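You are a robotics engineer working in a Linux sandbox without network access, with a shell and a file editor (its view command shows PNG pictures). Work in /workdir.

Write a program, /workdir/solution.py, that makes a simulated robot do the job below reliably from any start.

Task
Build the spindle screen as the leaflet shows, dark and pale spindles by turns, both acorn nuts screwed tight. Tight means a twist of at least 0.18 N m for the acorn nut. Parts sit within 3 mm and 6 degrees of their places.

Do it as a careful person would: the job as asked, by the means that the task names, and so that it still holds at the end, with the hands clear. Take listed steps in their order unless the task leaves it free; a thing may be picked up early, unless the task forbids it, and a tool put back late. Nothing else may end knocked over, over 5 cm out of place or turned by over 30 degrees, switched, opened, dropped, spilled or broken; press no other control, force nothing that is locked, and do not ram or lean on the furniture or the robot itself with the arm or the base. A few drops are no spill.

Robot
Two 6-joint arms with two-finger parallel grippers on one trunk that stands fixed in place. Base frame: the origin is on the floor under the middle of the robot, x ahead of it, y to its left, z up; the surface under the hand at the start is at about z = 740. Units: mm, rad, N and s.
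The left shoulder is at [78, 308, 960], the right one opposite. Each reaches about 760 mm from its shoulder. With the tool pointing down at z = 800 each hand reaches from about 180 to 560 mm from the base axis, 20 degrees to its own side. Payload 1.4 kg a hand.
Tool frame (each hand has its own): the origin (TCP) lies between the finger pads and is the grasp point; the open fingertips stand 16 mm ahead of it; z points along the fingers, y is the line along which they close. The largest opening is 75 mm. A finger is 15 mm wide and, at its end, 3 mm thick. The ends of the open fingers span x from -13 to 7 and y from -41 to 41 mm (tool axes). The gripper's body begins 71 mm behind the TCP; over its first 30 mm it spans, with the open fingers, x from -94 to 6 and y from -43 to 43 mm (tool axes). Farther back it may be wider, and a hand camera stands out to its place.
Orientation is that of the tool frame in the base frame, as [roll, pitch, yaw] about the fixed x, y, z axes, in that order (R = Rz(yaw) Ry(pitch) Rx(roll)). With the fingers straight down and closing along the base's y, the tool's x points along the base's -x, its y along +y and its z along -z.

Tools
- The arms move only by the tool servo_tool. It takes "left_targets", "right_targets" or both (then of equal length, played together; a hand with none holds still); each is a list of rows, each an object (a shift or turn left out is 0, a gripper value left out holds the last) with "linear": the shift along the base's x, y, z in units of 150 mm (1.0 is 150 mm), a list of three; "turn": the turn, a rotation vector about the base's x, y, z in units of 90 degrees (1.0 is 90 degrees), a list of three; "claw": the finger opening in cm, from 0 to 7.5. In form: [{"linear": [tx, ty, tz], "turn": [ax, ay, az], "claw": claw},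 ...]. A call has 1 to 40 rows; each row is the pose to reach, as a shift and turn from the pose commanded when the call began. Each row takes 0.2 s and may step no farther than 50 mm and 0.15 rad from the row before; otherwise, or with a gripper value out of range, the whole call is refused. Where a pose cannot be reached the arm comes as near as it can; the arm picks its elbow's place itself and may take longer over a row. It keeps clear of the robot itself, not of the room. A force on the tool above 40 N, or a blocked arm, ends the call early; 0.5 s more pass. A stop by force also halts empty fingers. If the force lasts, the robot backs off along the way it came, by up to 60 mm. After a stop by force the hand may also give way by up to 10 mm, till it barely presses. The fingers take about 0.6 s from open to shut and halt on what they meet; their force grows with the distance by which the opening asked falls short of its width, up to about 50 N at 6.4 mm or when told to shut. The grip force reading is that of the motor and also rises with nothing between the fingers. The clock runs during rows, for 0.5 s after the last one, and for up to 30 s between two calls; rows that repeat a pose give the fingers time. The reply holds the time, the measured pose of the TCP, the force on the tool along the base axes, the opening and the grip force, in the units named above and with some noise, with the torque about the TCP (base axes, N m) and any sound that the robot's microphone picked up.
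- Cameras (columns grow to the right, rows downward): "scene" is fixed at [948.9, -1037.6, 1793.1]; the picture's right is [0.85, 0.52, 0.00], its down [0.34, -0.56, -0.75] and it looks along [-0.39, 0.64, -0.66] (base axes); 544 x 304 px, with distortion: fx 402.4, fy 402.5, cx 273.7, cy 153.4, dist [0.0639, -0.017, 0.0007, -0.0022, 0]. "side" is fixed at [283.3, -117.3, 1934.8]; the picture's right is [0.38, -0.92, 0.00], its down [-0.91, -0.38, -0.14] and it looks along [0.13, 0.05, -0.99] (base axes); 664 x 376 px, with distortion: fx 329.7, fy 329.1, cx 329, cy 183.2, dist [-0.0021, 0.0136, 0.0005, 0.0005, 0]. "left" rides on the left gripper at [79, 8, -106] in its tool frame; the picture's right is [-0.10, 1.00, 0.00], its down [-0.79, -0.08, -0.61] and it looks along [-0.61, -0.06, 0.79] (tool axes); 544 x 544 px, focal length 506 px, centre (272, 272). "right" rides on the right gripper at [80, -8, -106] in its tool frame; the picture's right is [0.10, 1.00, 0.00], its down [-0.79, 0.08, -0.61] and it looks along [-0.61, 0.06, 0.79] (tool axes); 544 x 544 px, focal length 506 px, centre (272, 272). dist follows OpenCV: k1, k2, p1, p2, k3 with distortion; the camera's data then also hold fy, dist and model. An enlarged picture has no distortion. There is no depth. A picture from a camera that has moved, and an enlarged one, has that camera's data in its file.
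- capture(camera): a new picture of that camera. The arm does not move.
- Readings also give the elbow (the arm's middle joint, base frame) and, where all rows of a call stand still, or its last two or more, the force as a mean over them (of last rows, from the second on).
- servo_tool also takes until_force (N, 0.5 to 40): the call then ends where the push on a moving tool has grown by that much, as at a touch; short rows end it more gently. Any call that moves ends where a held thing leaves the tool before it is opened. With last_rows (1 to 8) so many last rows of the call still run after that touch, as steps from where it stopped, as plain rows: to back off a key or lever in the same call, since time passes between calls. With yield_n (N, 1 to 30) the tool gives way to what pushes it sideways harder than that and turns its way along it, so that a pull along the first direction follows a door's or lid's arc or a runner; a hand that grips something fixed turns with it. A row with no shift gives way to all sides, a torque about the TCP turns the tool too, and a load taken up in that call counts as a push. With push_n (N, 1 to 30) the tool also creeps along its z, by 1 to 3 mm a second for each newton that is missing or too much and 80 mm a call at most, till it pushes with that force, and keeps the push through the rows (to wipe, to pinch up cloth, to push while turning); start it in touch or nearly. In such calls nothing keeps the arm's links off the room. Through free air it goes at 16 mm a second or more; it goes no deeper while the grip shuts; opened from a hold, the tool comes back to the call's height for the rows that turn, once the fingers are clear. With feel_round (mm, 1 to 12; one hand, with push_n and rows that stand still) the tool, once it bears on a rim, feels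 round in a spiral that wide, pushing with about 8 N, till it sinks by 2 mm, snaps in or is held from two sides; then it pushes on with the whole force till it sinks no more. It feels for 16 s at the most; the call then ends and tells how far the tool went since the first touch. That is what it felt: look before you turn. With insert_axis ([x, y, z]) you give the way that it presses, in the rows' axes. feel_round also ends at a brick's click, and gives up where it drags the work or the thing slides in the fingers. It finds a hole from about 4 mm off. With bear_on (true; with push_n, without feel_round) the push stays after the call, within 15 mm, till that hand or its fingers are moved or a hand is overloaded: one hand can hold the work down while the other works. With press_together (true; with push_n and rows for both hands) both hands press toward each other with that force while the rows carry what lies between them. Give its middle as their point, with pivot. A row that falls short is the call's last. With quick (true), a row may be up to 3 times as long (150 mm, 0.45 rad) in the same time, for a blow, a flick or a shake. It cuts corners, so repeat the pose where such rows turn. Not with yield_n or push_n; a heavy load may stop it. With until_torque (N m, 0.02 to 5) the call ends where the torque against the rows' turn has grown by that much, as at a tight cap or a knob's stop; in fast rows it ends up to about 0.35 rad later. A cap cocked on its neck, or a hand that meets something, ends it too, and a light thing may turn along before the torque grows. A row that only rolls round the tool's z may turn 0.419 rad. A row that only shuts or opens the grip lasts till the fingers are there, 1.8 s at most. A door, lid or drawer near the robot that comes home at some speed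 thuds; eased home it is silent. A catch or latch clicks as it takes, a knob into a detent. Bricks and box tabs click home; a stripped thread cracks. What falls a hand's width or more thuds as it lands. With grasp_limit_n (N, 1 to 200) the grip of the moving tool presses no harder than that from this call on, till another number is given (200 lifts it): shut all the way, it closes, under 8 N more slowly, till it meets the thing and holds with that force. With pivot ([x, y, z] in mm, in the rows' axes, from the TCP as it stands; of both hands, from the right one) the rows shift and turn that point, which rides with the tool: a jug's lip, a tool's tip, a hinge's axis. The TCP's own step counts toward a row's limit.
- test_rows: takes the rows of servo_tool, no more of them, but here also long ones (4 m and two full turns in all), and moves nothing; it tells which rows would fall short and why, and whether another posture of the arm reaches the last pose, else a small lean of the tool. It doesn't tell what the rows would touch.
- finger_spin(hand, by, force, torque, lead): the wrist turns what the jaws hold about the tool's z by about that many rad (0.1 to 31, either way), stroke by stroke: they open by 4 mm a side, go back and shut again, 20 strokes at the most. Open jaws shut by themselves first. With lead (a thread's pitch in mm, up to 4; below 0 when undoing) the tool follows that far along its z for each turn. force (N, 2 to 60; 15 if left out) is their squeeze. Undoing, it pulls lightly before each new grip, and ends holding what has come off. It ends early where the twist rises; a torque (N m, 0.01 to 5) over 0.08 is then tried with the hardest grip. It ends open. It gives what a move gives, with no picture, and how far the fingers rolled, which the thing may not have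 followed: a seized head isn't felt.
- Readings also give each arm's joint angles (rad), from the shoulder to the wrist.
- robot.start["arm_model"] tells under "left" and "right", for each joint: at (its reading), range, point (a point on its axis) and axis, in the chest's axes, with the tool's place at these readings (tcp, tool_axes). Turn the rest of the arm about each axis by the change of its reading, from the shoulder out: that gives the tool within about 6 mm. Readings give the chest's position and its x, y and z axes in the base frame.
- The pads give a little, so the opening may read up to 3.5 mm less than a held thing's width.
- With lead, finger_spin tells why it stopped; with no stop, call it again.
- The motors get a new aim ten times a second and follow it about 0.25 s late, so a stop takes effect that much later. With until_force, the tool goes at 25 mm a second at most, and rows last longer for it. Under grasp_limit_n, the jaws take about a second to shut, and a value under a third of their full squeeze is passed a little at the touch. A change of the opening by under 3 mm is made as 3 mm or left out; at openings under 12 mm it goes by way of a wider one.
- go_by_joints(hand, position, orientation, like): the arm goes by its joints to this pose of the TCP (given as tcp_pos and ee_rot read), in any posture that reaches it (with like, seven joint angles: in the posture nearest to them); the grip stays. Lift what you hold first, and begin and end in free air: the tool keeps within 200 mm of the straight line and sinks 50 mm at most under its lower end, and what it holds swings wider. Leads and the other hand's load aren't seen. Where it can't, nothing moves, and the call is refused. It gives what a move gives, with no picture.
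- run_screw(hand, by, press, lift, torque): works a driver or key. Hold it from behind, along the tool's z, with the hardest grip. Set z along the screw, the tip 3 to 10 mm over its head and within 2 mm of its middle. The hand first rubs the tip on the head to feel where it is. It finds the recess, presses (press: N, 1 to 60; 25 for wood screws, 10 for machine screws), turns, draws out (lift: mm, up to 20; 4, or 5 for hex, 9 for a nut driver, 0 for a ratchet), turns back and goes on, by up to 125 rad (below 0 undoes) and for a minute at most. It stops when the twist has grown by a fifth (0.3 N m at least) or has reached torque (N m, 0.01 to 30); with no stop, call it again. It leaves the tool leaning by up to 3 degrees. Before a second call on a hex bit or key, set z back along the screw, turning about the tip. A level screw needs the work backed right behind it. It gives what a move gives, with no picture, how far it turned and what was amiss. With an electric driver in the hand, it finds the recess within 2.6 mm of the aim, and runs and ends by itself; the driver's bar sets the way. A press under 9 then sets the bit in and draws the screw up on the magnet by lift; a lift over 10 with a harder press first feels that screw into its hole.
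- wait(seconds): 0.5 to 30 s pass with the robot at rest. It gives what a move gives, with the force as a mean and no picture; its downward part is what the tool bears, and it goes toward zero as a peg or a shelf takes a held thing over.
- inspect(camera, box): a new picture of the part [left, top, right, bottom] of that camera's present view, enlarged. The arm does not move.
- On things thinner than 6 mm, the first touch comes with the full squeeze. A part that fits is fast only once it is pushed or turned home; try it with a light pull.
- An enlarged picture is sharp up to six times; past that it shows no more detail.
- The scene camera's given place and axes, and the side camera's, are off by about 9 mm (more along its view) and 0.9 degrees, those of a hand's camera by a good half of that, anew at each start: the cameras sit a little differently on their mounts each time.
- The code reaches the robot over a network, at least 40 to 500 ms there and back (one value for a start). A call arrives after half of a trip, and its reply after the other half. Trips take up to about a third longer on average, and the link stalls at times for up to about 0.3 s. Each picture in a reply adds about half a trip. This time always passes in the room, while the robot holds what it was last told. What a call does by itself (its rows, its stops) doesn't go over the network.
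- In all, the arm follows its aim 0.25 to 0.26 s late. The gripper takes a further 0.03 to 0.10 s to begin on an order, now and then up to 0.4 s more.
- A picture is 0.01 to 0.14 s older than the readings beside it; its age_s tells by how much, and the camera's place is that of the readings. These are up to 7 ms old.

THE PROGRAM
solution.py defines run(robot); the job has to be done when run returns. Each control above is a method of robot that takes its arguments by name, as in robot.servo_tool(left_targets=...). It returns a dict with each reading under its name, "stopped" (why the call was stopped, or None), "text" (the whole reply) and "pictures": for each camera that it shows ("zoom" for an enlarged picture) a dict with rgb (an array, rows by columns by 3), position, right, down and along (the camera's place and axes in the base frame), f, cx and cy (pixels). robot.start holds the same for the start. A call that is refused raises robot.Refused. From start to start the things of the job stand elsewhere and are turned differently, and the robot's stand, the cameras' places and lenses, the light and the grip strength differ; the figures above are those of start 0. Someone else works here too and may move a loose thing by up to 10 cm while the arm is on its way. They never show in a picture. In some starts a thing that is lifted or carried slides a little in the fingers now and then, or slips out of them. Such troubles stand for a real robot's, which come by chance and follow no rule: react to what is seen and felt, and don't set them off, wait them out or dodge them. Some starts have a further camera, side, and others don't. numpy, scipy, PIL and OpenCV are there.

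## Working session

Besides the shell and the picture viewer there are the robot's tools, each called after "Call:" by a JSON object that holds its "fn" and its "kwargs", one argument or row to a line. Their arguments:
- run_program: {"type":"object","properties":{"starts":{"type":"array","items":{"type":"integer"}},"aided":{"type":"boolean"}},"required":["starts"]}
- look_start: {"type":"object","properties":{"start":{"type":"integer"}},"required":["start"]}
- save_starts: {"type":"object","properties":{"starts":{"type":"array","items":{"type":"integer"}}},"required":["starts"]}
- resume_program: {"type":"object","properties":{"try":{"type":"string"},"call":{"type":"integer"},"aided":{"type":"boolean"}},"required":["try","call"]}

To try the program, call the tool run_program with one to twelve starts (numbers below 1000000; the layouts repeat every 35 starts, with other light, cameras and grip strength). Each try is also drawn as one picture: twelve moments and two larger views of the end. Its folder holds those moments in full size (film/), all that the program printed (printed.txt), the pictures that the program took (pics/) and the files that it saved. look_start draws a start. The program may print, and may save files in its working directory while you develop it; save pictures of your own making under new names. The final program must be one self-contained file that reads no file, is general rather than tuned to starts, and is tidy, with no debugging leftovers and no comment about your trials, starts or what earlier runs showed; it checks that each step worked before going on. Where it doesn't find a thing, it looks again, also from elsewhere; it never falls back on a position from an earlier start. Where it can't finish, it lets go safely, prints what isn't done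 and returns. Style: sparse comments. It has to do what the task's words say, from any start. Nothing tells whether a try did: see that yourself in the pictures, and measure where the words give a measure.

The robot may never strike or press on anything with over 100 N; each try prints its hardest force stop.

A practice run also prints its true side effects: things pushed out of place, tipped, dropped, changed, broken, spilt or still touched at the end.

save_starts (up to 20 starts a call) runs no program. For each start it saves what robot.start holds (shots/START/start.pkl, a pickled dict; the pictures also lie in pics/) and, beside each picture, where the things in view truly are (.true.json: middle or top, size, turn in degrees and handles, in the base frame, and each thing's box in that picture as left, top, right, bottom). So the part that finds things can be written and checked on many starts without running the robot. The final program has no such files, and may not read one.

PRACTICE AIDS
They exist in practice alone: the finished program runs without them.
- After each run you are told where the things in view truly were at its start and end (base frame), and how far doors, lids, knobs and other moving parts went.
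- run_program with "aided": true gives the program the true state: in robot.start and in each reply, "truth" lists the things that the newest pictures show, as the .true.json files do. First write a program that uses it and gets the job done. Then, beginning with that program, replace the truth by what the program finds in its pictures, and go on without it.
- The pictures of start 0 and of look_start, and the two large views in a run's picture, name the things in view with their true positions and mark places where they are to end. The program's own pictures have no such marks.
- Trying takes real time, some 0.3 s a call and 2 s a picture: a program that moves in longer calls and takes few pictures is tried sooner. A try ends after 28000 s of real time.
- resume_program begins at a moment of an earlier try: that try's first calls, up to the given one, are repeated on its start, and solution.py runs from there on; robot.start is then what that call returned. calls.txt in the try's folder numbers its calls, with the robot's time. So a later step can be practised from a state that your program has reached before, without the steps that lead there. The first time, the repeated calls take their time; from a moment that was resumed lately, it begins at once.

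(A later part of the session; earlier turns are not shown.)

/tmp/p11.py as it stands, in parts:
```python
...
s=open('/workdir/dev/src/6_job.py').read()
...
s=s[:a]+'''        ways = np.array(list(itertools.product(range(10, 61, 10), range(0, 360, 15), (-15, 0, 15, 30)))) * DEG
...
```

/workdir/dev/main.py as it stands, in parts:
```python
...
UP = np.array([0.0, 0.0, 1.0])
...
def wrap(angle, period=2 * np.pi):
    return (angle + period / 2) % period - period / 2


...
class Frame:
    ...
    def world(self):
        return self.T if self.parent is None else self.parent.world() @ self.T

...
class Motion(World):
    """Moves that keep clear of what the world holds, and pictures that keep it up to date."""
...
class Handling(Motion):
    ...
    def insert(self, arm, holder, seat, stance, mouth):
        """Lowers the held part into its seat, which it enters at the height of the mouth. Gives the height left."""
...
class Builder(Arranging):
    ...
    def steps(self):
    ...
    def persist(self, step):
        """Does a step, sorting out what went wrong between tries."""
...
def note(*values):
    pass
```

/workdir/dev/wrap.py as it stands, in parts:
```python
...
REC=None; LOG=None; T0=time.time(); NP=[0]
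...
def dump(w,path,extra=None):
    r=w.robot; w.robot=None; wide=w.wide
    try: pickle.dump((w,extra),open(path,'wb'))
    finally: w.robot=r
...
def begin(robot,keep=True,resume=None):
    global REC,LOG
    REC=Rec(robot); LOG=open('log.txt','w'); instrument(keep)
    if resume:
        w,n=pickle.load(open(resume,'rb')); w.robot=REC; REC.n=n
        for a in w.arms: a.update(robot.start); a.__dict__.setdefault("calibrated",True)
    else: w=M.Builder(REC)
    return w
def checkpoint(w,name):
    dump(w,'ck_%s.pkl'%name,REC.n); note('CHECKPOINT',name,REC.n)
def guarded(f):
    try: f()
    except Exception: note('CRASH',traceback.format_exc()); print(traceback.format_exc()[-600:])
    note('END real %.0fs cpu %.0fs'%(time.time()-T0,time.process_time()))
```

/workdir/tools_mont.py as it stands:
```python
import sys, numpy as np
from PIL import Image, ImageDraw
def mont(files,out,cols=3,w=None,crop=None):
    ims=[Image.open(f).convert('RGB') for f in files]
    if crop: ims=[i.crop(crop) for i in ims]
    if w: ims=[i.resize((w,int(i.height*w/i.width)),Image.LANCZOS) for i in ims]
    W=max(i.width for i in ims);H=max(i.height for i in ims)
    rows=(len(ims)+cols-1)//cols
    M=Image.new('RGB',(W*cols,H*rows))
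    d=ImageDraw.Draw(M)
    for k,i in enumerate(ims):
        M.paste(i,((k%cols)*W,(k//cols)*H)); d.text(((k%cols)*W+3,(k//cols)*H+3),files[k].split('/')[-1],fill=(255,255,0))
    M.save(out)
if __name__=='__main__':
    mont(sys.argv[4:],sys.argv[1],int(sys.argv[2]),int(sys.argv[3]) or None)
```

View /tmp/m.png

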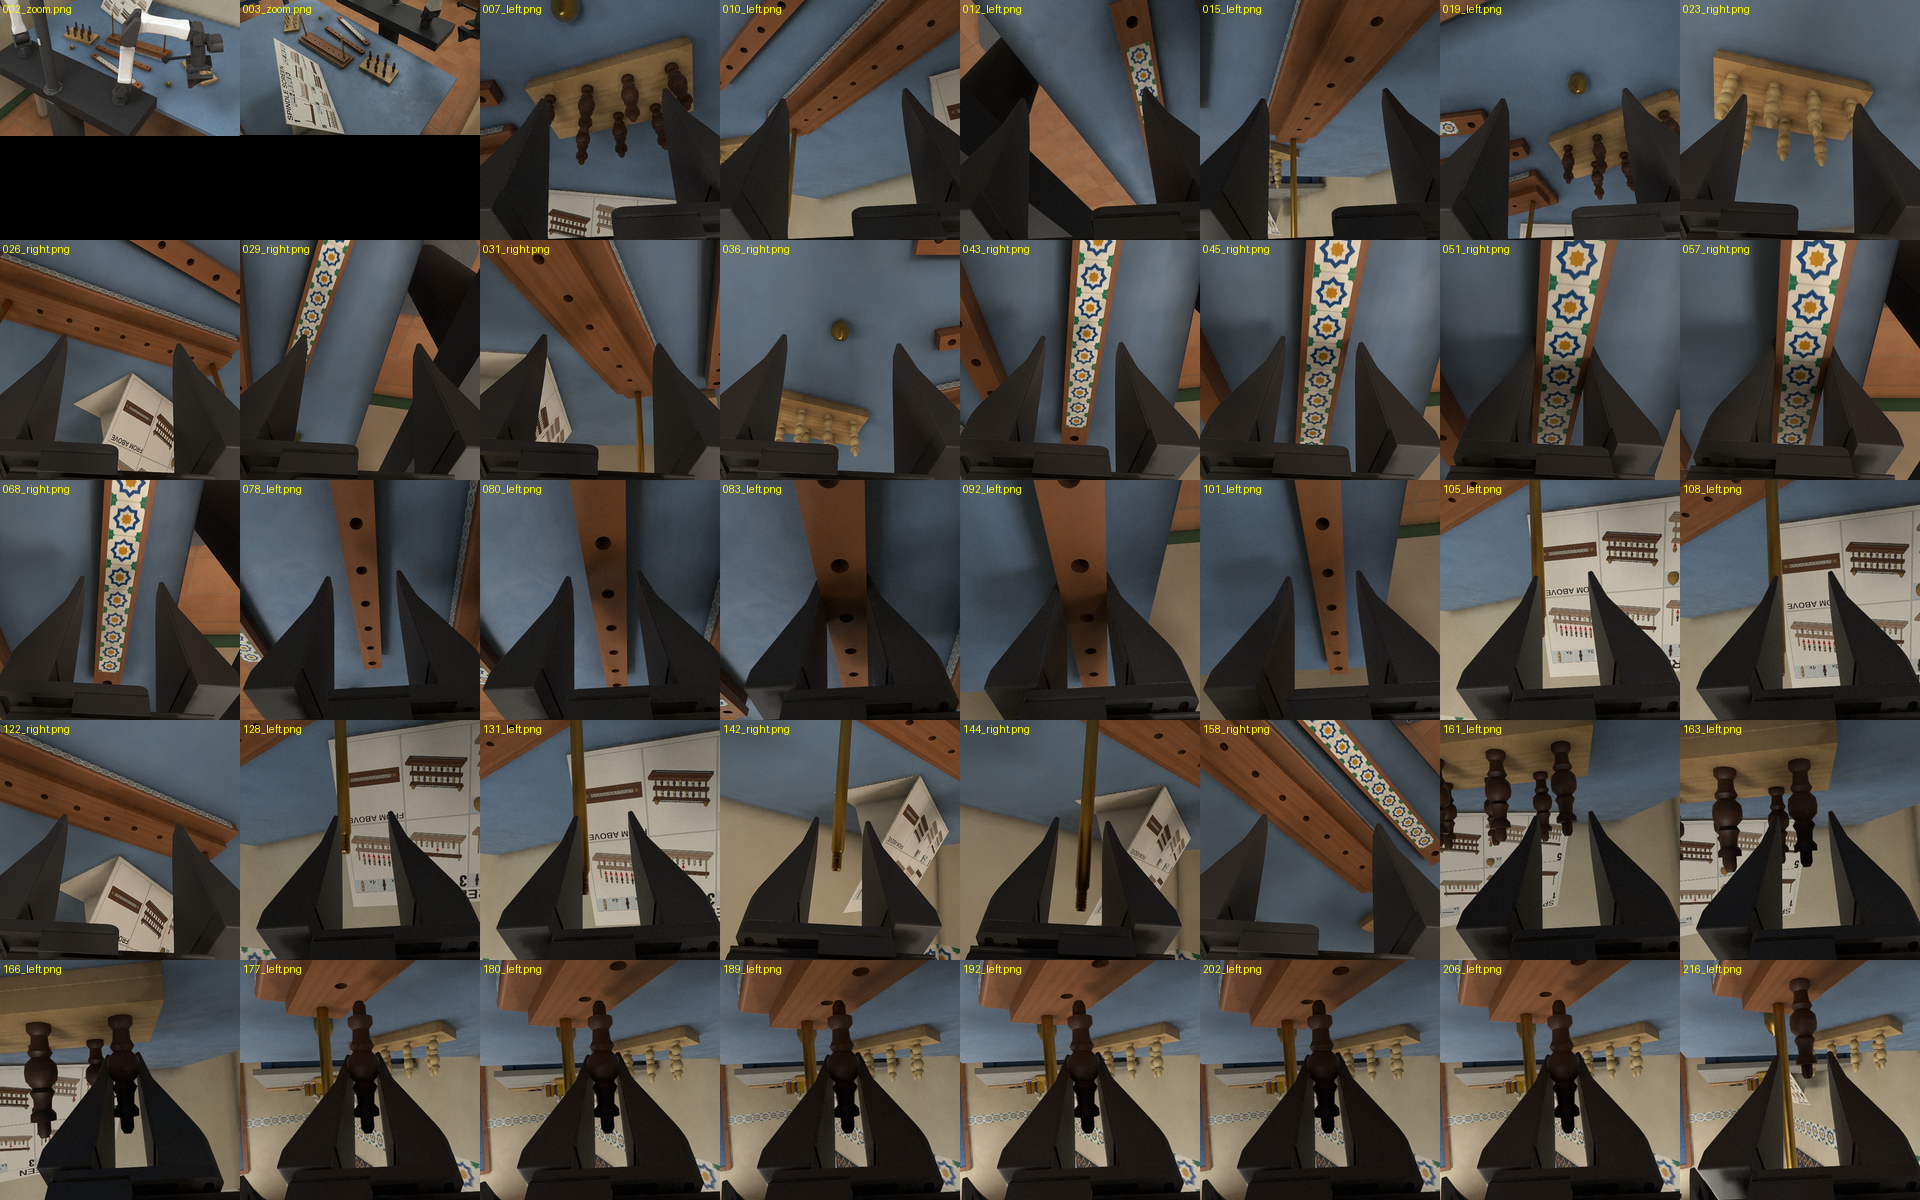

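```bash
cd /workdir/runs/036_start1305/pics; F=$(ls *.png | sort -n | awk -F_ '$1>=401 && $1<=705'); echo $F | wc -w; python /workdir/tools_mont.py /tmp/m.png 10 200 $F
```

```text
74
```

View /tmp/m.png

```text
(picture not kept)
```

```bash
cd /workdir; sed -n 436,612p dev/clean.py; sed -n 1235,1400p dev/clean.py
```

```text
# From each joint to the next, the joints' axes and their ranges.
LINKS = np.array([(0, 0, 0), (20, 0, 0), (0, 0, 264), (-60, 0, 245), (0, 0, 74), (0, 0, 0), (44, 0, 166.4)])
AXES = np.eye(3)[[2, 1, 1, 1, 0, 2]]
LOWEST = np.array([-2.5, -1.53, 0.03, -1.536, -1.53, -2.06])
HIGHEST = np.array([2.5, 2.05, 3.04, 1.536, 1.53, 2.06])

# One finger, with y counted from its pad, and the edges of it that the hand's camera sees.
FINGER = np.array([(6.19, 0, 16), (6.65, 2.74, 16.94), (6.64, 7.65, -11.1), (6.6, 24.59, -51.69),
                   (-17.03, 0, 2.18), (-4.4, 0, 16), (-57.28, 2.75, -42.03), (6.19, 0, -58), (-70, 0, -58),
                   (-70, 25, -58), (6.6, 25, -58), (-4.4, 2.74, 16.5)])
FINGER_EDGES = [(1, 2, 0.15, 0.85, 8), (2, 3, 0.1, 0.7, 12), (0, 1, 0.3, 0.7, 2), (5, 4, 0.3, 0.8, 3),
                (4, 6, 0.1, 0.9, 12)]
PAD_MIDDLE = np.array([-2.5, 0, 7.5])
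PALM = Box((-94, -46, -101), (7, 46, -57))
HAND_BALLS = np.array([(-44, 0, z, 33) for z in (-115, -140, -166)] + [(x, 0, -116, 12) for x in range(0, 71, 14)])


class Joints(Frame):
    """The arm's chain; its errors are offsets of the joints and their give under gravity."""

    def __init__(self, belief, base):
        super().__init__(belief, base, pose(), DEG * np.array([0.3, 0.5, 0.7, 3, 0.7, 1.5, 0.04, 0.08, 0.2, 0.25]))
        self.errors = DEG * np.array([0, 0, 0, 0, 0, 0, 0.04, 0.1, 0.4, 0.5])
        self.q, self.load = np.zeros(6), 0.0

    @staticmethod
    def chain(q):
        """The six joints' frames and the tool's, along the first axis."""
        turns = Rotation.from_rotvec((q[..., None] * AXES).reshape(-1, 3)).as_matrix()
        frames = np.tile(np.eye(4), q.shape[:-1] + (7, 1, 1))
        frames[..., :3, 3], frames[..., :6, :3, :3] = LINKS, turns.reshape(q.shape + (3, 3))
        return np.array(list(itertools.accumulate(np.moveaxis(frames, -3, 0), np.matmul)))

    @staticmethod
    def solve(T):
        """Joint angles for tool poses, how many mm of stretch are to spare, and balls round the links."""
        R = T[..., :3, :3]
        wrist = T[..., :3, 3] - R @ LINKS[6]
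        swing = np.arctan2(wrist[..., 1], wrist[..., 0])
        c, s = np.cos(swing)[..., None], np.sin(swing)[..., None]
        radial, across = c * R[..., 0, :] + s * R[..., 1, :], c * R[..., 1, :] - s * R[..., 0, :]
        pitch = np.arctan2(radial[..., 2], R[..., 2, 2]) % (2 * np.pi)
        r = np.hypot(wrist[..., 0], wrist[..., 1]) - LINKS[1, 0] - LINKS[4, 2] * np.sin(pitch)
        z = wrist[..., 2] - LINKS[4, 2] * np.cos(pitch)
        upper, fore = LINKS[2, 2], norm(LINKS[3])
        bend = np.arccos(np.clip((r * r + z * z - upper ** 2 - fore ** 2) / (2 * upper * fore), -1, 1))
        shoulder = np.arctan2(r, z) - np.arctan2(fore * np.sin(bend), upper + fore * np.cos(bend))
        elbow = bend - np.arctan2(LINKS[3, 0], LINKS[3, 2])
        q = np.stack([swing, shoulder, elbow, pitch - shoulder - elbow, -np.arcsin(np.clip(across[..., 2], -1, 1)),
                      np.arctan2(across[..., 0], across[..., 1])], -1)
        top = upper * np.stack([np.sin(shoulder), np.cos(shoulder)])
        end = np.stack([r, z])
        ahead, aside = np.stack([np.sin(pitch), np.cos(pitch)]), np.stack([np.cos(pitch), -np.sin(pitch)])
        spots = [t * top for t in (0.2, 0.4, 0.6, 0.8)] + [top + t * (end - top) for t in np.linspace(0, 1, 7)]
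        out, up = np.moveaxis(np.array(spots + [end + LINKS[4, 2] * ahead - 62 * aside]), 0, -1)
        out = out + LINKS[1, 0]
        return q, upper + fore - np.hypot(r, z), np.stack([out * c, out * s, up, np.full_like(up, 40)], -1)

    def error_map(self, q):
        F = self.chain(q)
        p = F[:, :3, 3]
        weights = [(1, (p[1] + p[2]) / 2, 12), (2, (p[2] + p[3]) / 2, 12), (3, p[4], 4),
                   (5, apply(F[6], (-45, 0, -100)), 10), (5, p[6], self.load)]
        M = np.eye(6, 10)
        for j in range(1, 5):
            moment = sum(np.cross(at - p[j], -newtons * UP) for link, at, newtons in weights if link >= j)
            M[j, 5 + j] = moment @ F[j, :3, :3] @ AXES[j] / 1000
        return M

    def nudge(self, delta):
        self.errors = self.errors + delta
        self.T = self.chain(self.q + self.map @ self.errors)[6]

    def follow(self, q):
        self.q, self.map = q, self.error_map(q)
        self.nudge(0)

    def own_twists(self):
        F = self.parent.world() @ self.chain(self.q + self.map @ self.errors)[:6]
        axes = np.einsum("jab,jb->ja", F[:, :3, :3], AXES)
        return np.c_[np.cross(F[:, :3, 3], axes), axes].T @ self.map


class Arm(Frame):
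    """The true tool frame. Its own error is what the chain's model misses; that fades as it moves."""

    WANDER = spread(0.5, 0.5, 0.12, 0.15)

    def __init__(self, belief, name, start):
        self.name, self.side = name, 1 if name == "left" else -1
        points = np.array(start["arm_model"][name]["point"]) + start["chest position"]
        self.foot = pose((points[0, 0], points[0, 1], points[1, 2]))
        self.base = Frame(belief, None, self.foot, [15, 4, 6, 0.2 * DEG, 0.8 * DEG, 0.2 * DEG])
        self.joints = Joints(belief, self.base)
        super().__init__(belief, self.joints, pose(), self.WANDER)
        self.reading, self.opening, self.held, self.calibrated = None, None, None, False
        self.update(start)
        self.command, self.lag, self.free_twists, self.trail = self.reading, np.zeros(6), [0.1], []
        self.mount = inv(self.reading) @ camera_pose(start["pictures"][name])
        self.camera = Frame(belief, self, self.mount, spread(4, 10, 0.5, 0.5))
        self.balls = np.vstack([HAND_BALLS, np.r_[apply(self.mount, (0, 0, -14)), 18]])

    def update(self, reply):
        opening = reply[self.name + "_opening"]
        if opening != self.opening:
            self.opening, self.fingers = opening, fingers_at(opening)
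        self.force, self.twist = np.array(reply[self.name + "_wrist_force"]), reply[self.name + "_moment"][2]
        self.squeeze = reply[self.name + "_gripper_force"]
        R = Rotation.from_euler("xyz", reply[self.name + "_ee_rot"]).as_matrix()
        self.read(pose(reply[self.name + "_tcp_pos"], R))

    def read(self, T):
        if self.reading is not None:
            keep = np.exp(-way(self.reading, T) / 25)
            self.T = pose(keep * self.T[:3, 3], rot(keep * rotvec(self.T[:3, :3])))
            self.belief.P[self.slots] *= keep
            self.belief.P[:, self.slots] *= keep
            self.loosen(self.WANDER * np.sqrt(1 - keep ** 2))
        self.reading = T
        self.joints.follow(Joints.solve(inv(self.foot) @ T)[0])

    def reading_for(self, T):
        """What the readings say when the tool is truly at T."""
        q = self.posture(T @ inv(self.T))
        errors = self.joints.error_map(q.reshape(-1, 6).mean(0)) @ self.joints.errors
        return self.foot @ Joints.chain(q - errors)[6]

    def reach(self, T):
        """About how many mm the poses lie inside the arm's reach, and the links' balls there."""
        q, spare, balls = Joints.solve(inv(self.base.T) @ T)
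        q = q - self.joints.map @ self.joints.errors
        balls[..., :3] = apply(self.base.T, balls[..., :3])
        return np.minimum(spare - 4, 200 * np.minimum(q - LOWEST, HIGHEST - q).min(-1)), balls

    def within_limits(self, command):
        q = Joints.solve(inv(self.foot) @ command)[0]
        allowed = np.clip(q, LOWEST + 0.012, HIGHEST - 0.012)
        return command if (q == allowed).all() else self.foot @ Joints.chain(allowed)[6]

    def posture(self, T):
        return Joints.solve(inv(self.base.T) @ T)[0]

    def sweep(self, a, b):
        """Tool poses along a straight way through joint space."""
        probes = self.base.T @ Joints.chain(np.linspace(a, b, 5))[6]
        count = int(max(map(way, probes, probes[1:])) / 5) + 2
        return list(self.base.T @ Joints.chain(np.linspace(a, b, count)[1:])[6])

    def bearing(self, p):
        return np.arctan2(p[1] - self.foot[1, 3], p[0] - self.foot[0, 3])

    def hand_balls(self, poses):
        return np.dstack([apply(poses, self.balls[:, :3]), np.tile(self.balls[:, 3], (len(poses), 1))])

    def link_balls(self, T, margin=0.0):
        return np.vstack([self.reach(T)[1] + (0, 0, 0, margin), self.hand_balls(T[None])[0]])

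    def cloud(self):
        ends = np.vstack([PALM.points] + [finger.points for finger in self.fingers])
        return np.vstack([self.link_balls(self.world(), 28), np.c_[apply(self.world(), ends), np.full(len(ends), 20)]])


def fingers_at(opening):
    """Each finger as two convex pieces, tip and root."""
    pieces = []
    for side in (1, -1):
        points = (FINGER + (0, opening / 2, 0)) * (1, side, 1)
        knee = np.array([(-29, side * opening / 2, -11.1), (-29, side * (opening / 2 + 7.65), -11.1),
                         (6.19, side * opening / 2, -11.1), points[2]])
        pieces += [Hull(np.vstack([points[ends], knee])) for ends in ([0, 1, 4, 5, 11], [3, 6, 7, 8, 9, 10])]
    return pieces


SHUT_FINGERS = fingers_at(0)


            spin = difference(T, goal)[3:] * turn
            poses = line(arm.command, shifted(arm.command, np.r_[shift - np.cross(spin, lever), spin]), 9)
            commands[arm] = poses + poses[-1:]
        return self.send(commands, **options)

    def settle(self, arm, goal, within=1.2, tries=5):
        for _ in range(tries):
            off = difference(arm.world(), goal)
            askew = norm(off[3:]) > 1.2 * DEG
            if norm(off[:3]) < within and not askew or not self.steer({arm: goal}, turn=0.6 * askew):
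                break
        return norm(difference(arm.world(), goal)[:3])

    def obstacles(self, arm, ignore=(), alone=False):
        clouds = [body.cloud() + (0, 0, 0, 10 * isinstance(body.parent, Arm)) for body in self.bodies
                  if body.present() and body.parent is not arm and body not in ignore]
        for body, height in [(self.plinth, ROD_TOP)] + [(rack, 90) for rack in self.racks.values()]:
            if not body.known:
                anywhere = itertools.product(range(330, 700, 30), range(-570, 571, 30))
                clouds.append(np.array([(x, y, TABLE + height - 25, 25) for x, y in anywhere]))
        if not alone:
            clouds.append(self.other(arm).cloud() + (0, 0, 0, 8))
        return np.vstack(clouds + [TRUNK.cloud])

    def room(self, arm, poses, cloud, opening=None, load=None, floor=0.0):
        """For each tool pose, the least gap to anything and how far inside the arm's reach it lies."""
        poses = np.asarray(poses)
        reach, links = arm.reach(poses)
        hand = [(pose(), solid) for solid in (arm.fingers if opening is None else fingers_at(opening)) + [PALM]]
        carried = [(load.T, solid) for solid in load.solids] if load else []
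        gap = gaps(poses, np.concatenate([links[:, 3:], arm.hand_balls(poses)], 1), hand + carried, cloud,
                   TRUNK.solids + [Box((-2000, -2000, 0), (2000, 2000, TABLE + floor))])
        # The robot keeps clear of its own body by its readings.
        near = poses[:, 0, 3] < 370
        if near.any():
            read = arm.reading_for(poses[near])
            gap[near] = np.minimum(gap[near], gaps(read, arm.hand_balls(read), hand, GUARD.cloud, GUARD.solids))
        # Poses like one that the arm has failed to get to are a last resort.
        for T in (T for owner, T in self.dead_ends if owner is arm):
            radius = min(60, norm(arm.world()[:3, 3] - T[:3, 3]) - 2)
            like = (norm(poses[:, :3, 3] - T[:3, 3], axis=1) < radius) & ((poses * T)[:, :3, :3].sum((1, 2)) > 2.85)
            gap[like] = np.minimum(gap[like], 1.7)
        return np.minimum(gap, 25), reach

    def route(self, arm, goal, wanted=14.0):
        """A clear path: straight out from the start, through joint space, straight in to the goal."""
        start, cloud = arm.world(), self.obstacles(arm)
        (first, last), (start_reach, goal_reach) = self.room(arm, [start, goal], cloud, load=arm.held)
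        least_reach = min(3, start_reach - 1, goal_reach - 1)

        def clear(path):
            if not path:
                return True
            gap, reach = self.room(arm, path, cloud, load=arm.held)
            p = np.array(path)[:, :3, 3]
            need = np.minimum(first + 0.12 * norm(p - start[:3, 3], axis=1),
                              last + 0.12 * norm(p - goal[:3, 3], axis=1))
            return (gap >= np.minimum(wanted, need - 2)).all() and (reach >= least_reach).all()

        def doors(T):
            ends = [raised(T, 25), backed(T, 45), raised(T, 60), backed(raised(T, 25), 70), raised(T, 110),
                    backed(T, 130)]
            paths = [line(T, end, 12) for end in ends]
            for k in range(8 if wanted < 10 else 0):
                aside = pose(rot(k * 45 * DEG * UP) @ (40, 0, 10)) @ T
                paths.append(line(T, aside, 12) + line(aside, raised(aside, 100), 12))
            return [[T]] + [[T] + path for path in paths if clear(path)]

        exits, entries = doors(start), doors(goal)
        pairs = sorted(itertools.product(exits, entries), key=lambda pair: len(pair[0]) + len(pair[1]))
        for k in range(len(pairs) + 150):
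            out, back = pairs[k] if k < len(pairs) else pairs[self.random.integers(len(pairs))]
            postures = [arm.posture(out[-1]), arm.posture(back[-1])]
            if k >= len(pairs):
                via = np.average(postures, 0, self.random.uniform(0.1, 1, 2))
                via += self.random.normal((0, -0.2, -0.15, 0.1, 0, 0), (0.3, 0.25, 0.25, 0.3, 0.2, 0.3))
                postures.insert(1, np.clip(via, LOWEST + 0.1, HIGHEST - 0.1))
            middle = [T for a, b in zip(postures, postures[1:]) for T in arm.sweep(a, b)]
            if clear(middle[::3]) and clear(middle):
                return out[1:] + out[1:][-1:] + middle + back[:0:-1] + back[:1]
        return None

    def try_travel(self, arm, goal, opening=None):
        """Goes to a pose, if there is a way. The fingers narrow before the way, and widen after it."""
        if opening is not None and opening < arm.opening - 3:
            self.claw([arm], opening)
        path = self.route(arm, goal)
        if path is None and not self.is_parked(self.other(arm)) and not self.other(arm).held:
            self.park(self.other(arm))
            path = self.route(arm, goal)
        path = path or self.route(arm, goal, 7.0)
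        if path is None:
            self.dead_ends.append((arm, goal))
            return False
        arm.trail = arm.trail[-5:] + [[arm.world()] + path]
        self.go_along(arm, path)
        if opening is not None and opening > arm.opening + 3:
            self.claw([arm], opening)
        return True

    def travel(self, arm, goal, opening=None):
        if not self.try_travel(arm, goal, opening):
            raise Trouble(f"there is no clear way for the {arm.name} arm")

    def go_along(self, arm, path):
        """Follows a path, and backs off along it if stopped."""
        passed = [arm.world()] + path
        if not self.follow({arm: path}):
            k = np.argmin([way(arm.world(), T) for T in passed])
            self.dead_ends.append((arm, passed[min(k + 2, len(path))]))
            self.follow({arm: passed[max(k - 6, 0):k + 1][::-1]})
            raise Trouble(f"the {arm.name} arm was stopped on its way")

    @staticmethod
    def rest_pose(arm):
        return tool_pose((200, arm.side * 560, 1000), arm.side * 1.1, 0.2)

    def is_parked(self, arm):
        return norm(difference(arm.world(), self.rest_pose(arm))[:3]) < 60

    def park(self, arm):
        for _ in range(7):
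            if self.is_parked(arm):
                return
            if not arm.held and arm.squeeze > 10 and arm.opening > 4:
                self.claw([arm], min(arm.opening + 18, 75))
            rest = self.rest_pose(arm)
            path = self.route(arm, rest) or self.route(arm, rest, 5.0) or self.way_back(arm)
            if path is None:
                break
            self.go_along(arm, path)
        raise Trouble(f"the {arm.name} arm can't get clear")

    def way_back(self, arm):
        """The arm's last way in reverse, if that is still free."""
        if arm.trail:
            path = line(arm.world(), arm.trail[-1][-1]) + arm.trail[-1][-2::-1]
            gap = self.room(arm, [arm.world()] + path, self.obstacles(arm), load=arm.held)[0]
            if gap.min() > min(gap[0], 0) - 2:
                arm.trail.pop()
                return path
        return None

    def stand_clear(self):
        """Parks the empty hands; one may have to go before the other can."""
        empty = [arm for arm in self.arms if not arm.held]
        for arm in empty:
            with suppress(Trouble):
                self.park(arm)
        for arm in empty:
            self.park(arm)

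    def snap(self, arm):
        picture = self.robot.capture(camera=arm.name)["pictures"][arm.name]
        arm.read(camera_pose(picture) @ inv(arm.mount))
        return View(arm.name, picture, arm.camera)

    def zoom(self, name, points):
        u = self.wide[name].project(np.array(points, float))[0]
        lo, hi = np.clip(u.min(0), 0, self.sizes[name] - 20), np.clip(u.max(0), 20, self.sizes[name])
        picture = self.robot.inspect(camera=name, box=[int(v) for v in (*lo, *hi)])["pictures"]["zoom"]
        return View(name, picture, self.cameras[name])

    def look(self, arm):
        view = self.snap(arm)
        if not arm.calibrated and arm.opening > 70:
```

```bash
cd /workdir; grep -n "note(" dev/main.py | cut -c1-220; cat > dev/t_1305.py <<'E'
import sys; sys.path.insert(0,'/workdir/dev')
from wrap import *
import wrap, main as M
def diag(robot):
    print(robot.start['text'])
    for k in range(3):
        for cam in ('side','scene','right'):
            r=robot.capture(camera=cam)
            print(cam,r.get('time'),[(t.get('name'),t.get('middle'),t.get('size')) for t in (r.get('truth') or []) if 'nut' in str(t.get('name'))])
        print(robot.wait(seconds=1)['text'][-300:])
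def run(robot):
    if robot.start['time']>0: return diag(robot)
    w=begin(robot); raw=[]
    call=M.Motion.call
    def logged(s,control,**a):
        before={arm.name:(arm.command.copy(),arm.reading.copy(),arm.world().copy()) for arm in s.arms}
        r=call(s,control,**a)
        raw.append((wrap.REC.n,control,a,before,{k:v for k,v in r.items() if k not in('pictures','truth')},{arm.name:(arm.reading.copy(),arm.world().copy()) for arm in s.arms}))
        return r
    M.Motion.call=logged
    def job():
        for k,(name,step) in enumerate(w.steps()):
            if k>12 or wrap.REC.t>1250: return
            note('=====',k,name)
            try: w.persist(step)
            except Trouble as e: note('GAVE UP',name,e); print('GAVE UP',name,e); return
            checkpoint(w,'%02d'%(k+1))
    guarded(job); pickle.dump(raw,open('raw.pkl','wb'))
E
cp dev/t_1305.py solution.py
```

```text
1333:            note("NO WAY", arm.name, goal[:3, 3])
1351:            note("STOPPED", arm.name, k, len(path), arm.world()[:3, 3], np.degrees(arm.posture(arm.world())))
1381:            note("WAY BACK", arm.name, gap[0], gap.min())
1503:        note("plan", bodies[0], best, choice and (choice[0].name, (inv(choice[1].world()) @ choice[2])[:3, 2:].T.ravel().round(2).tolist()))
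1543:            note("seen", there.get(body), body.doubt(arm, (0, 0, 20)), difference(stance, goal))
1552:        note("settled", off, difference(arm.world(), goal))
1561:        note("opening", arm.opening, arm.force)
1577:        note("lifted", difference(start, arm.world()), arm.force, arm.opening)
1584:        note("   ends", apply(arm.held.world(), ends(arm.held))[:, 2] - TABLE, arm.force)
1634:        note("   down", height, *self.miss(arm, goal), arm.force)
1654:        note("set down", *self.miss(arm, goal), arm.force)
1668:        note("in hand", difference(before, body.T), "doubt", body.doubt(holder, (ROD_X * is_rail(body), 0, 0)))
1704:                        note("   push", *self.miss(arm, goal()), arm.force)
1708:                note("MISSED")
1726:                note("   SHAKE", *self.miss(arm, goal), arm.force)
1731:                note("   home", *self.miss(arm, goal), arm.force)
1735:        note("   left", height)
1797:                note("STOW", body, sites[k][:2, 3], np.degrees(yaw_of(sites[k])), gap[k])
1836:        note("SHOVE", arm.name, np.degrees(ways[k]), np.max(merits))
1840:        note("   shoved", arm.force)
1848:        note("   now", rail.at(), np.degrees(yaw_of(rail.T)), rail.fallen())
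1939:            note("MOVE", path[0][:2, 3], np.degrees(yaw_of(path[0])), path[-1][:2, 3], np.degrees(yaw_of(path[-1])), len(holds))
1955:        note("rods", [arm.opening for arm in holds], [arm.force for arm in holds])
1963:            note("   carry", done, [fmt6(difference(stage[-1] @ grip, arm.world())) for arm, grip in grips.items()], [arm.force for arm in holds], [arm.opening for arm in holds])
1973:        note("   now", self.plinth.at(), np.degrees(yaw_of(self.plinth.T)))
2016:            note("MISSING", body, body.at())
2032:            note("FOUND", body, body.at())
2074:        note("stands", there.get(spindle), spindle.T[:3, 3] - seat[:3, 3], np.degrees(tilt_of(spindle.T)))
2100:            note("ROW", len(unseen))
2117:        note("lies", height, seen, difference(seat, rail.T))
2145:        note("nut", [there.get(nut) for there in looks], nut.T[:3, 3].round(2).tolist(), difference(pose(UPPER_LEVEL * UP), self.inlaid.T))
2156:            note("TIGHT", x, np.degrees(turned))
2183:        note("SCREW", np.degrees(lean), len(arc))
2209:            note("   stroke", done, turned / 6.28, arm.opening, arm.twist, arm.force, np.degrees(arc[0] - heading()))
2226:                note("   look", nut.T[:3, 3].round(2).tolist())
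2245:            note("   proof", arm.twist, self.net_twist(arm), arm.force, arm.opening)
2276:        note("CHECK", [nut.T[2, 3].round(2) for nut in self.nuts], difference(pose(UPPER_LEVEL * UP), self.inlaid.T), difference(pose(LOWER_LEVEL * UP), self.pierced.T))
2332:                note("TROUBLE", repr(error), "" if isinstance(error, Trouble) else __import__("traceback").format_exc())
2354:def note(*values):
```

Call:
{"fn": "run_program", "kwargs": {
  "starts": [1305]
}}

```text
start 1305: the program ran to its end; ended at 739 s after 411 calls; force stops 0; side effects: none; picture: runs/037_start1305/film.png
truly, at the start (base frame, mm): screen plinth middle [550.0, -94.0, 843.0], turned -84.0 degrees; bobbin spindle middle [563.0, -409.0, 789.0], turned -123.0 degrees; ball spindle middle [419.0, 280.0, 789.0], turned -83.0 degrees; bobbin spindle middle [536.0, -451.0, 789.0], turned -123.0 degrees; ball spindle middle [413.0, 330.0, 789.0], turned -83.0 degrees; ball spindle middle [425.0, 230.0, 789.0], turned -83.0 degrees; bobbin spindle middle [509.0, -493.0, 789.0], turned -123.0 degrees; ball spindle middle [431.0, 181.0, 789.0], turned -83.0 degrees; bobbin spindle middle [482.0, -535.0, 789.0], turned -123.0 degrees; ball spindle middle [471.0, 312.0, 789.0], turned -83.0 degrees; ball spindle middle [477.0, 262.0, 789.0], turned -83.0 degrees; bobbin spindle middle [569.0, -502.0, 789.0], turned -123.0 degrees; ball spindle middle [483.0, 212.0, 789.0], turned -83.0 degrees; bobbin spindle middle [542.0, -544.0, 789.0], turned -123.0 degrees; pierced rail middle [413.0, -73.0, 751.0], turned -91.0 degrees; inlaid rail middle [303.0, -103.0, 751.0], turned -102.0 degrees
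truly, at the end (base frame, mm): screen plinth middle [353.0, -86.0, 843.0], turned -90.0 degrees; bobbin spindle middle [563.0, -409.0, 789.0], turned -123.0 degrees; ball spindle middle [420.0, 280.0, 789.0], turned -83.0 degrees; bobbin spindle middle [353.0, -170.0, 803.0], turned -103.0 degrees; ball spindle middle [353.0, -212.0, 803.0], turned -149.0 degrees; ball spindle middle [353.0, -128.0, 803.0], turned -134.0 degrees; bobbin spindle middle [354.0, -212.0, 883.0], turned -60.0 degrees; ball spindle middle [432.0, 181.0, 789.0], turned -83.0 degrees; bobbin spindle middle [353.0, -86.0, 803.0], turned -14.0 degrees; ball spindle middle [471.0, 312.0, 789.0], turned -83.0 degrees; ball spindle middle [352.0, 41.0, 803.0], turned -120.0 degrees; bobbin spindle middle [353.0, 41.0, 883.0], turned -29.0 degrees; ball spindle middle [352.0, -43.0, 803.0], turned -120.0 degrees; bobbin spindle middle [542.0, -544.0, 789.0], turned -123.0 degrees; pierced rail middle [353.0, -86.0, 843.0], turned -90.0 degrees; inlaid rail middle [253.0, -38.0, 751.0], turned -89.0 degrees
```

Call:
{"fn": "resume_program", "kwargs": {
  "try": "036_start1301",
  "call": 547,
  "aided": true
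}}

```text
start 1301: the program ran to its end; ended at 1012 s after 12 calls; force stops 0; side effects: none; picture: runs/038_start1301/film.png
truly, at the start (base frame, mm): screen plinth middle [425.0, 3.0, 843.0], turned 85.0 degrees; bobbin spindle middle [439.0, -278.0, 789.0], turned -102.0 degrees; ball spindle middle [326.0, 369.0, 789.0], turned -65.0 degrees; bobbin spindle middle [429.0, -327.0, 789.0], turned -102.0 degrees; ball spindle middle [304.0, 415.0, 789.0], turned -65.0 degrees; ball spindle middle [347.0, 324.0, 789.0], turned -65.0 degrees; bobbin spindle middle [418.0, -375.0, 789.0], turned -102.0 degrees; ball spindle middle [368.0, 279.0, 789.0], turned -65.0 degrees; bobbin spindle middle [408.0, -424.0, 789.0], turned -102.0 degrees; ball spindle middle [365.0, 415.0, 789.0], turned -65.0 degrees; ball spindle middle [386.0, 370.0, 789.0], turned -65.0 degrees; bobbin spindle middle [477.0, -363.0, 789.0], turned -102.0 degrees; ball spindle middle [407.0, 325.0, 789.0], turned -65.0 degrees; bobbin spindle middle [467.0, -411.0, 789.0], turned -102.0 degrees; pierced rail middle [301.0, -116.0, 751.0], turned -88.0 degrees; inlaid rail middle [223.0, 93.0, 751.0], turned -87.0 degrees
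truly, at the end (base frame, mm): screen plinth middle [425.0, 3.0, 843.0], turned 85.0 degrees; bobbin spindle middle [417.0, -81.0, 803.0], turned -108.0 degrees; ball spindle middle [425.0, 3.0, 883.0], turned -95.0 degrees; bobbin spindle middle [420.0, -39.0, 883.0], turned -65.0 degrees; ball spindle middle [433.0, 87.0, 883.0], turned -111.0 degrees; ball spindle middle [421.0, -39.0, 803.0], turned -125.0 degrees; bobbin spindle middle [424.0, 3.0, 803.0], turned -35.0 degrees; ball spindle middle [413.0, -122.0, 803.0], turned -155.0 degrees; bobbin spindle middle [428.0, 45.0, 883.0], turned -37.0 degrees; ball spindle middle [437.0, 129.0, 803.0], turned -125.0 degrees; ball spindle middle [429.0, 45.0, 803.0], turned -111.0 degrees; bobbin spindle middle [432.0, 87.0, 803.0], turned -21.0 degrees; ball spindle middle [416.0, -80.0, 883.0], turned -156.0 degrees; pierced rail middle [424.0, 3.0, 843.0], turned -95.0 degrees; inlaid rail middle [424.0, 3.0, 923.0], turned -95.0 degrees; bobbin spindle middle [437.0, 129.0, 883.0], turned -50.0 degrees
time: 1003.4
left_tcp_pos: [202.7, 581.4, 1007.5]
left_ee_rot: [-3.124, 0.311, -1.979]
left_wrist_force: [-0.8, -1.3, -0.3]
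left_moment: [0.03, 0.0, 0.01]
left_opening: 75.0
left_gripper_force: 0.0
left_joint angles: [-1.11, 0.049, 0.0, 1.658, 1.124, 1.569, 0.051]
left_elbow: [75.0, 330.0, 1224.1]
right_tcp_pos: [205.0, 58.7, 992.4]
right_ee_rot: [3.039, 0.314, -2.597]
right_wrist_force: [1.6, 0.9, -0.8]
right_moment: [0.07, 0.04, 0.04]
right_opening: 0.0
right_gripper_force: 26.3
right_joint angles: [1.164, 0.288, 0.0, 1.443, 1.096, 1.665, 0.588]
right_elbow: [96.9, -213.1, 1212.9]
right joints allow a turn about the tool's z of: [1.396, -2.793]
chest position: [-0.0, 0.0, 960.0]
chest axes: [[1.0, 0.0, 0.0], [0.0, 1.0, 0.0], [0.0, 0.0, 1.0]]
heard: thud, thud
stopped in row 19 (right hand): the held thing left the tool; the commanded pose is now the measured one
side None []
scene None [('acorn nut', None, [27.0, 27.0, 32.0])]
right None []
: [0.17, 0.43, -0.2]
right_moment: [0.0, 0.0, -0.02]
right_opening: 0.0
right_gripper_force: 26.3
right_joint angles: [1.164, 0.288, 0.0, 1.443, 1.094, 1.665, 0.588]
right_elbow: [98.1, -213.1, 1213.1]
chest position: [-0.0, 0.0, 960.0]
chest axes: [[1.0, 0.0, 0.0], [0.0, 1.0, 0.0], [0.0, 0.0, 1.0]]
side None []
scene None []
right None []
.18, 0.42, -0.24]
right_moment: [0.01, -0.05, -0.01]
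right_opening: 0.0
right_gripper_force: 27.3
right_joint angles: [1.164, 0.288, 0.0, 1.443, 1.094, 1.665, 0.588]
right_elbow: [98.1, -213.1, 1213.1]
chest position: [-0.0, 0.0, 960.0]
chest axes: [[1.0, 0.0, 0.0], [0.0, 1.0, 0.0], [0.0, 0.0, 1.0]]
side None []
scene None []
right None []
0.32, 0.34, -0.27]
right_moment: [-0.03, 0.03, 0.03]
right_opening: 0.0
right_gripper_force: 26.7
right_joint angles: [1.164, 0.288, 0.0, 1.443, 1.094, 1.665, 0.588]
right_elbow: [98.1, -213.1, 1213.1]
chest position: [-0.0, 0.0, 960.0]
chest axes: [[1.0, 0.0, 0.0], [0.0, 1.0, 0.0], [0.0, 0.0, 1.0]]
```

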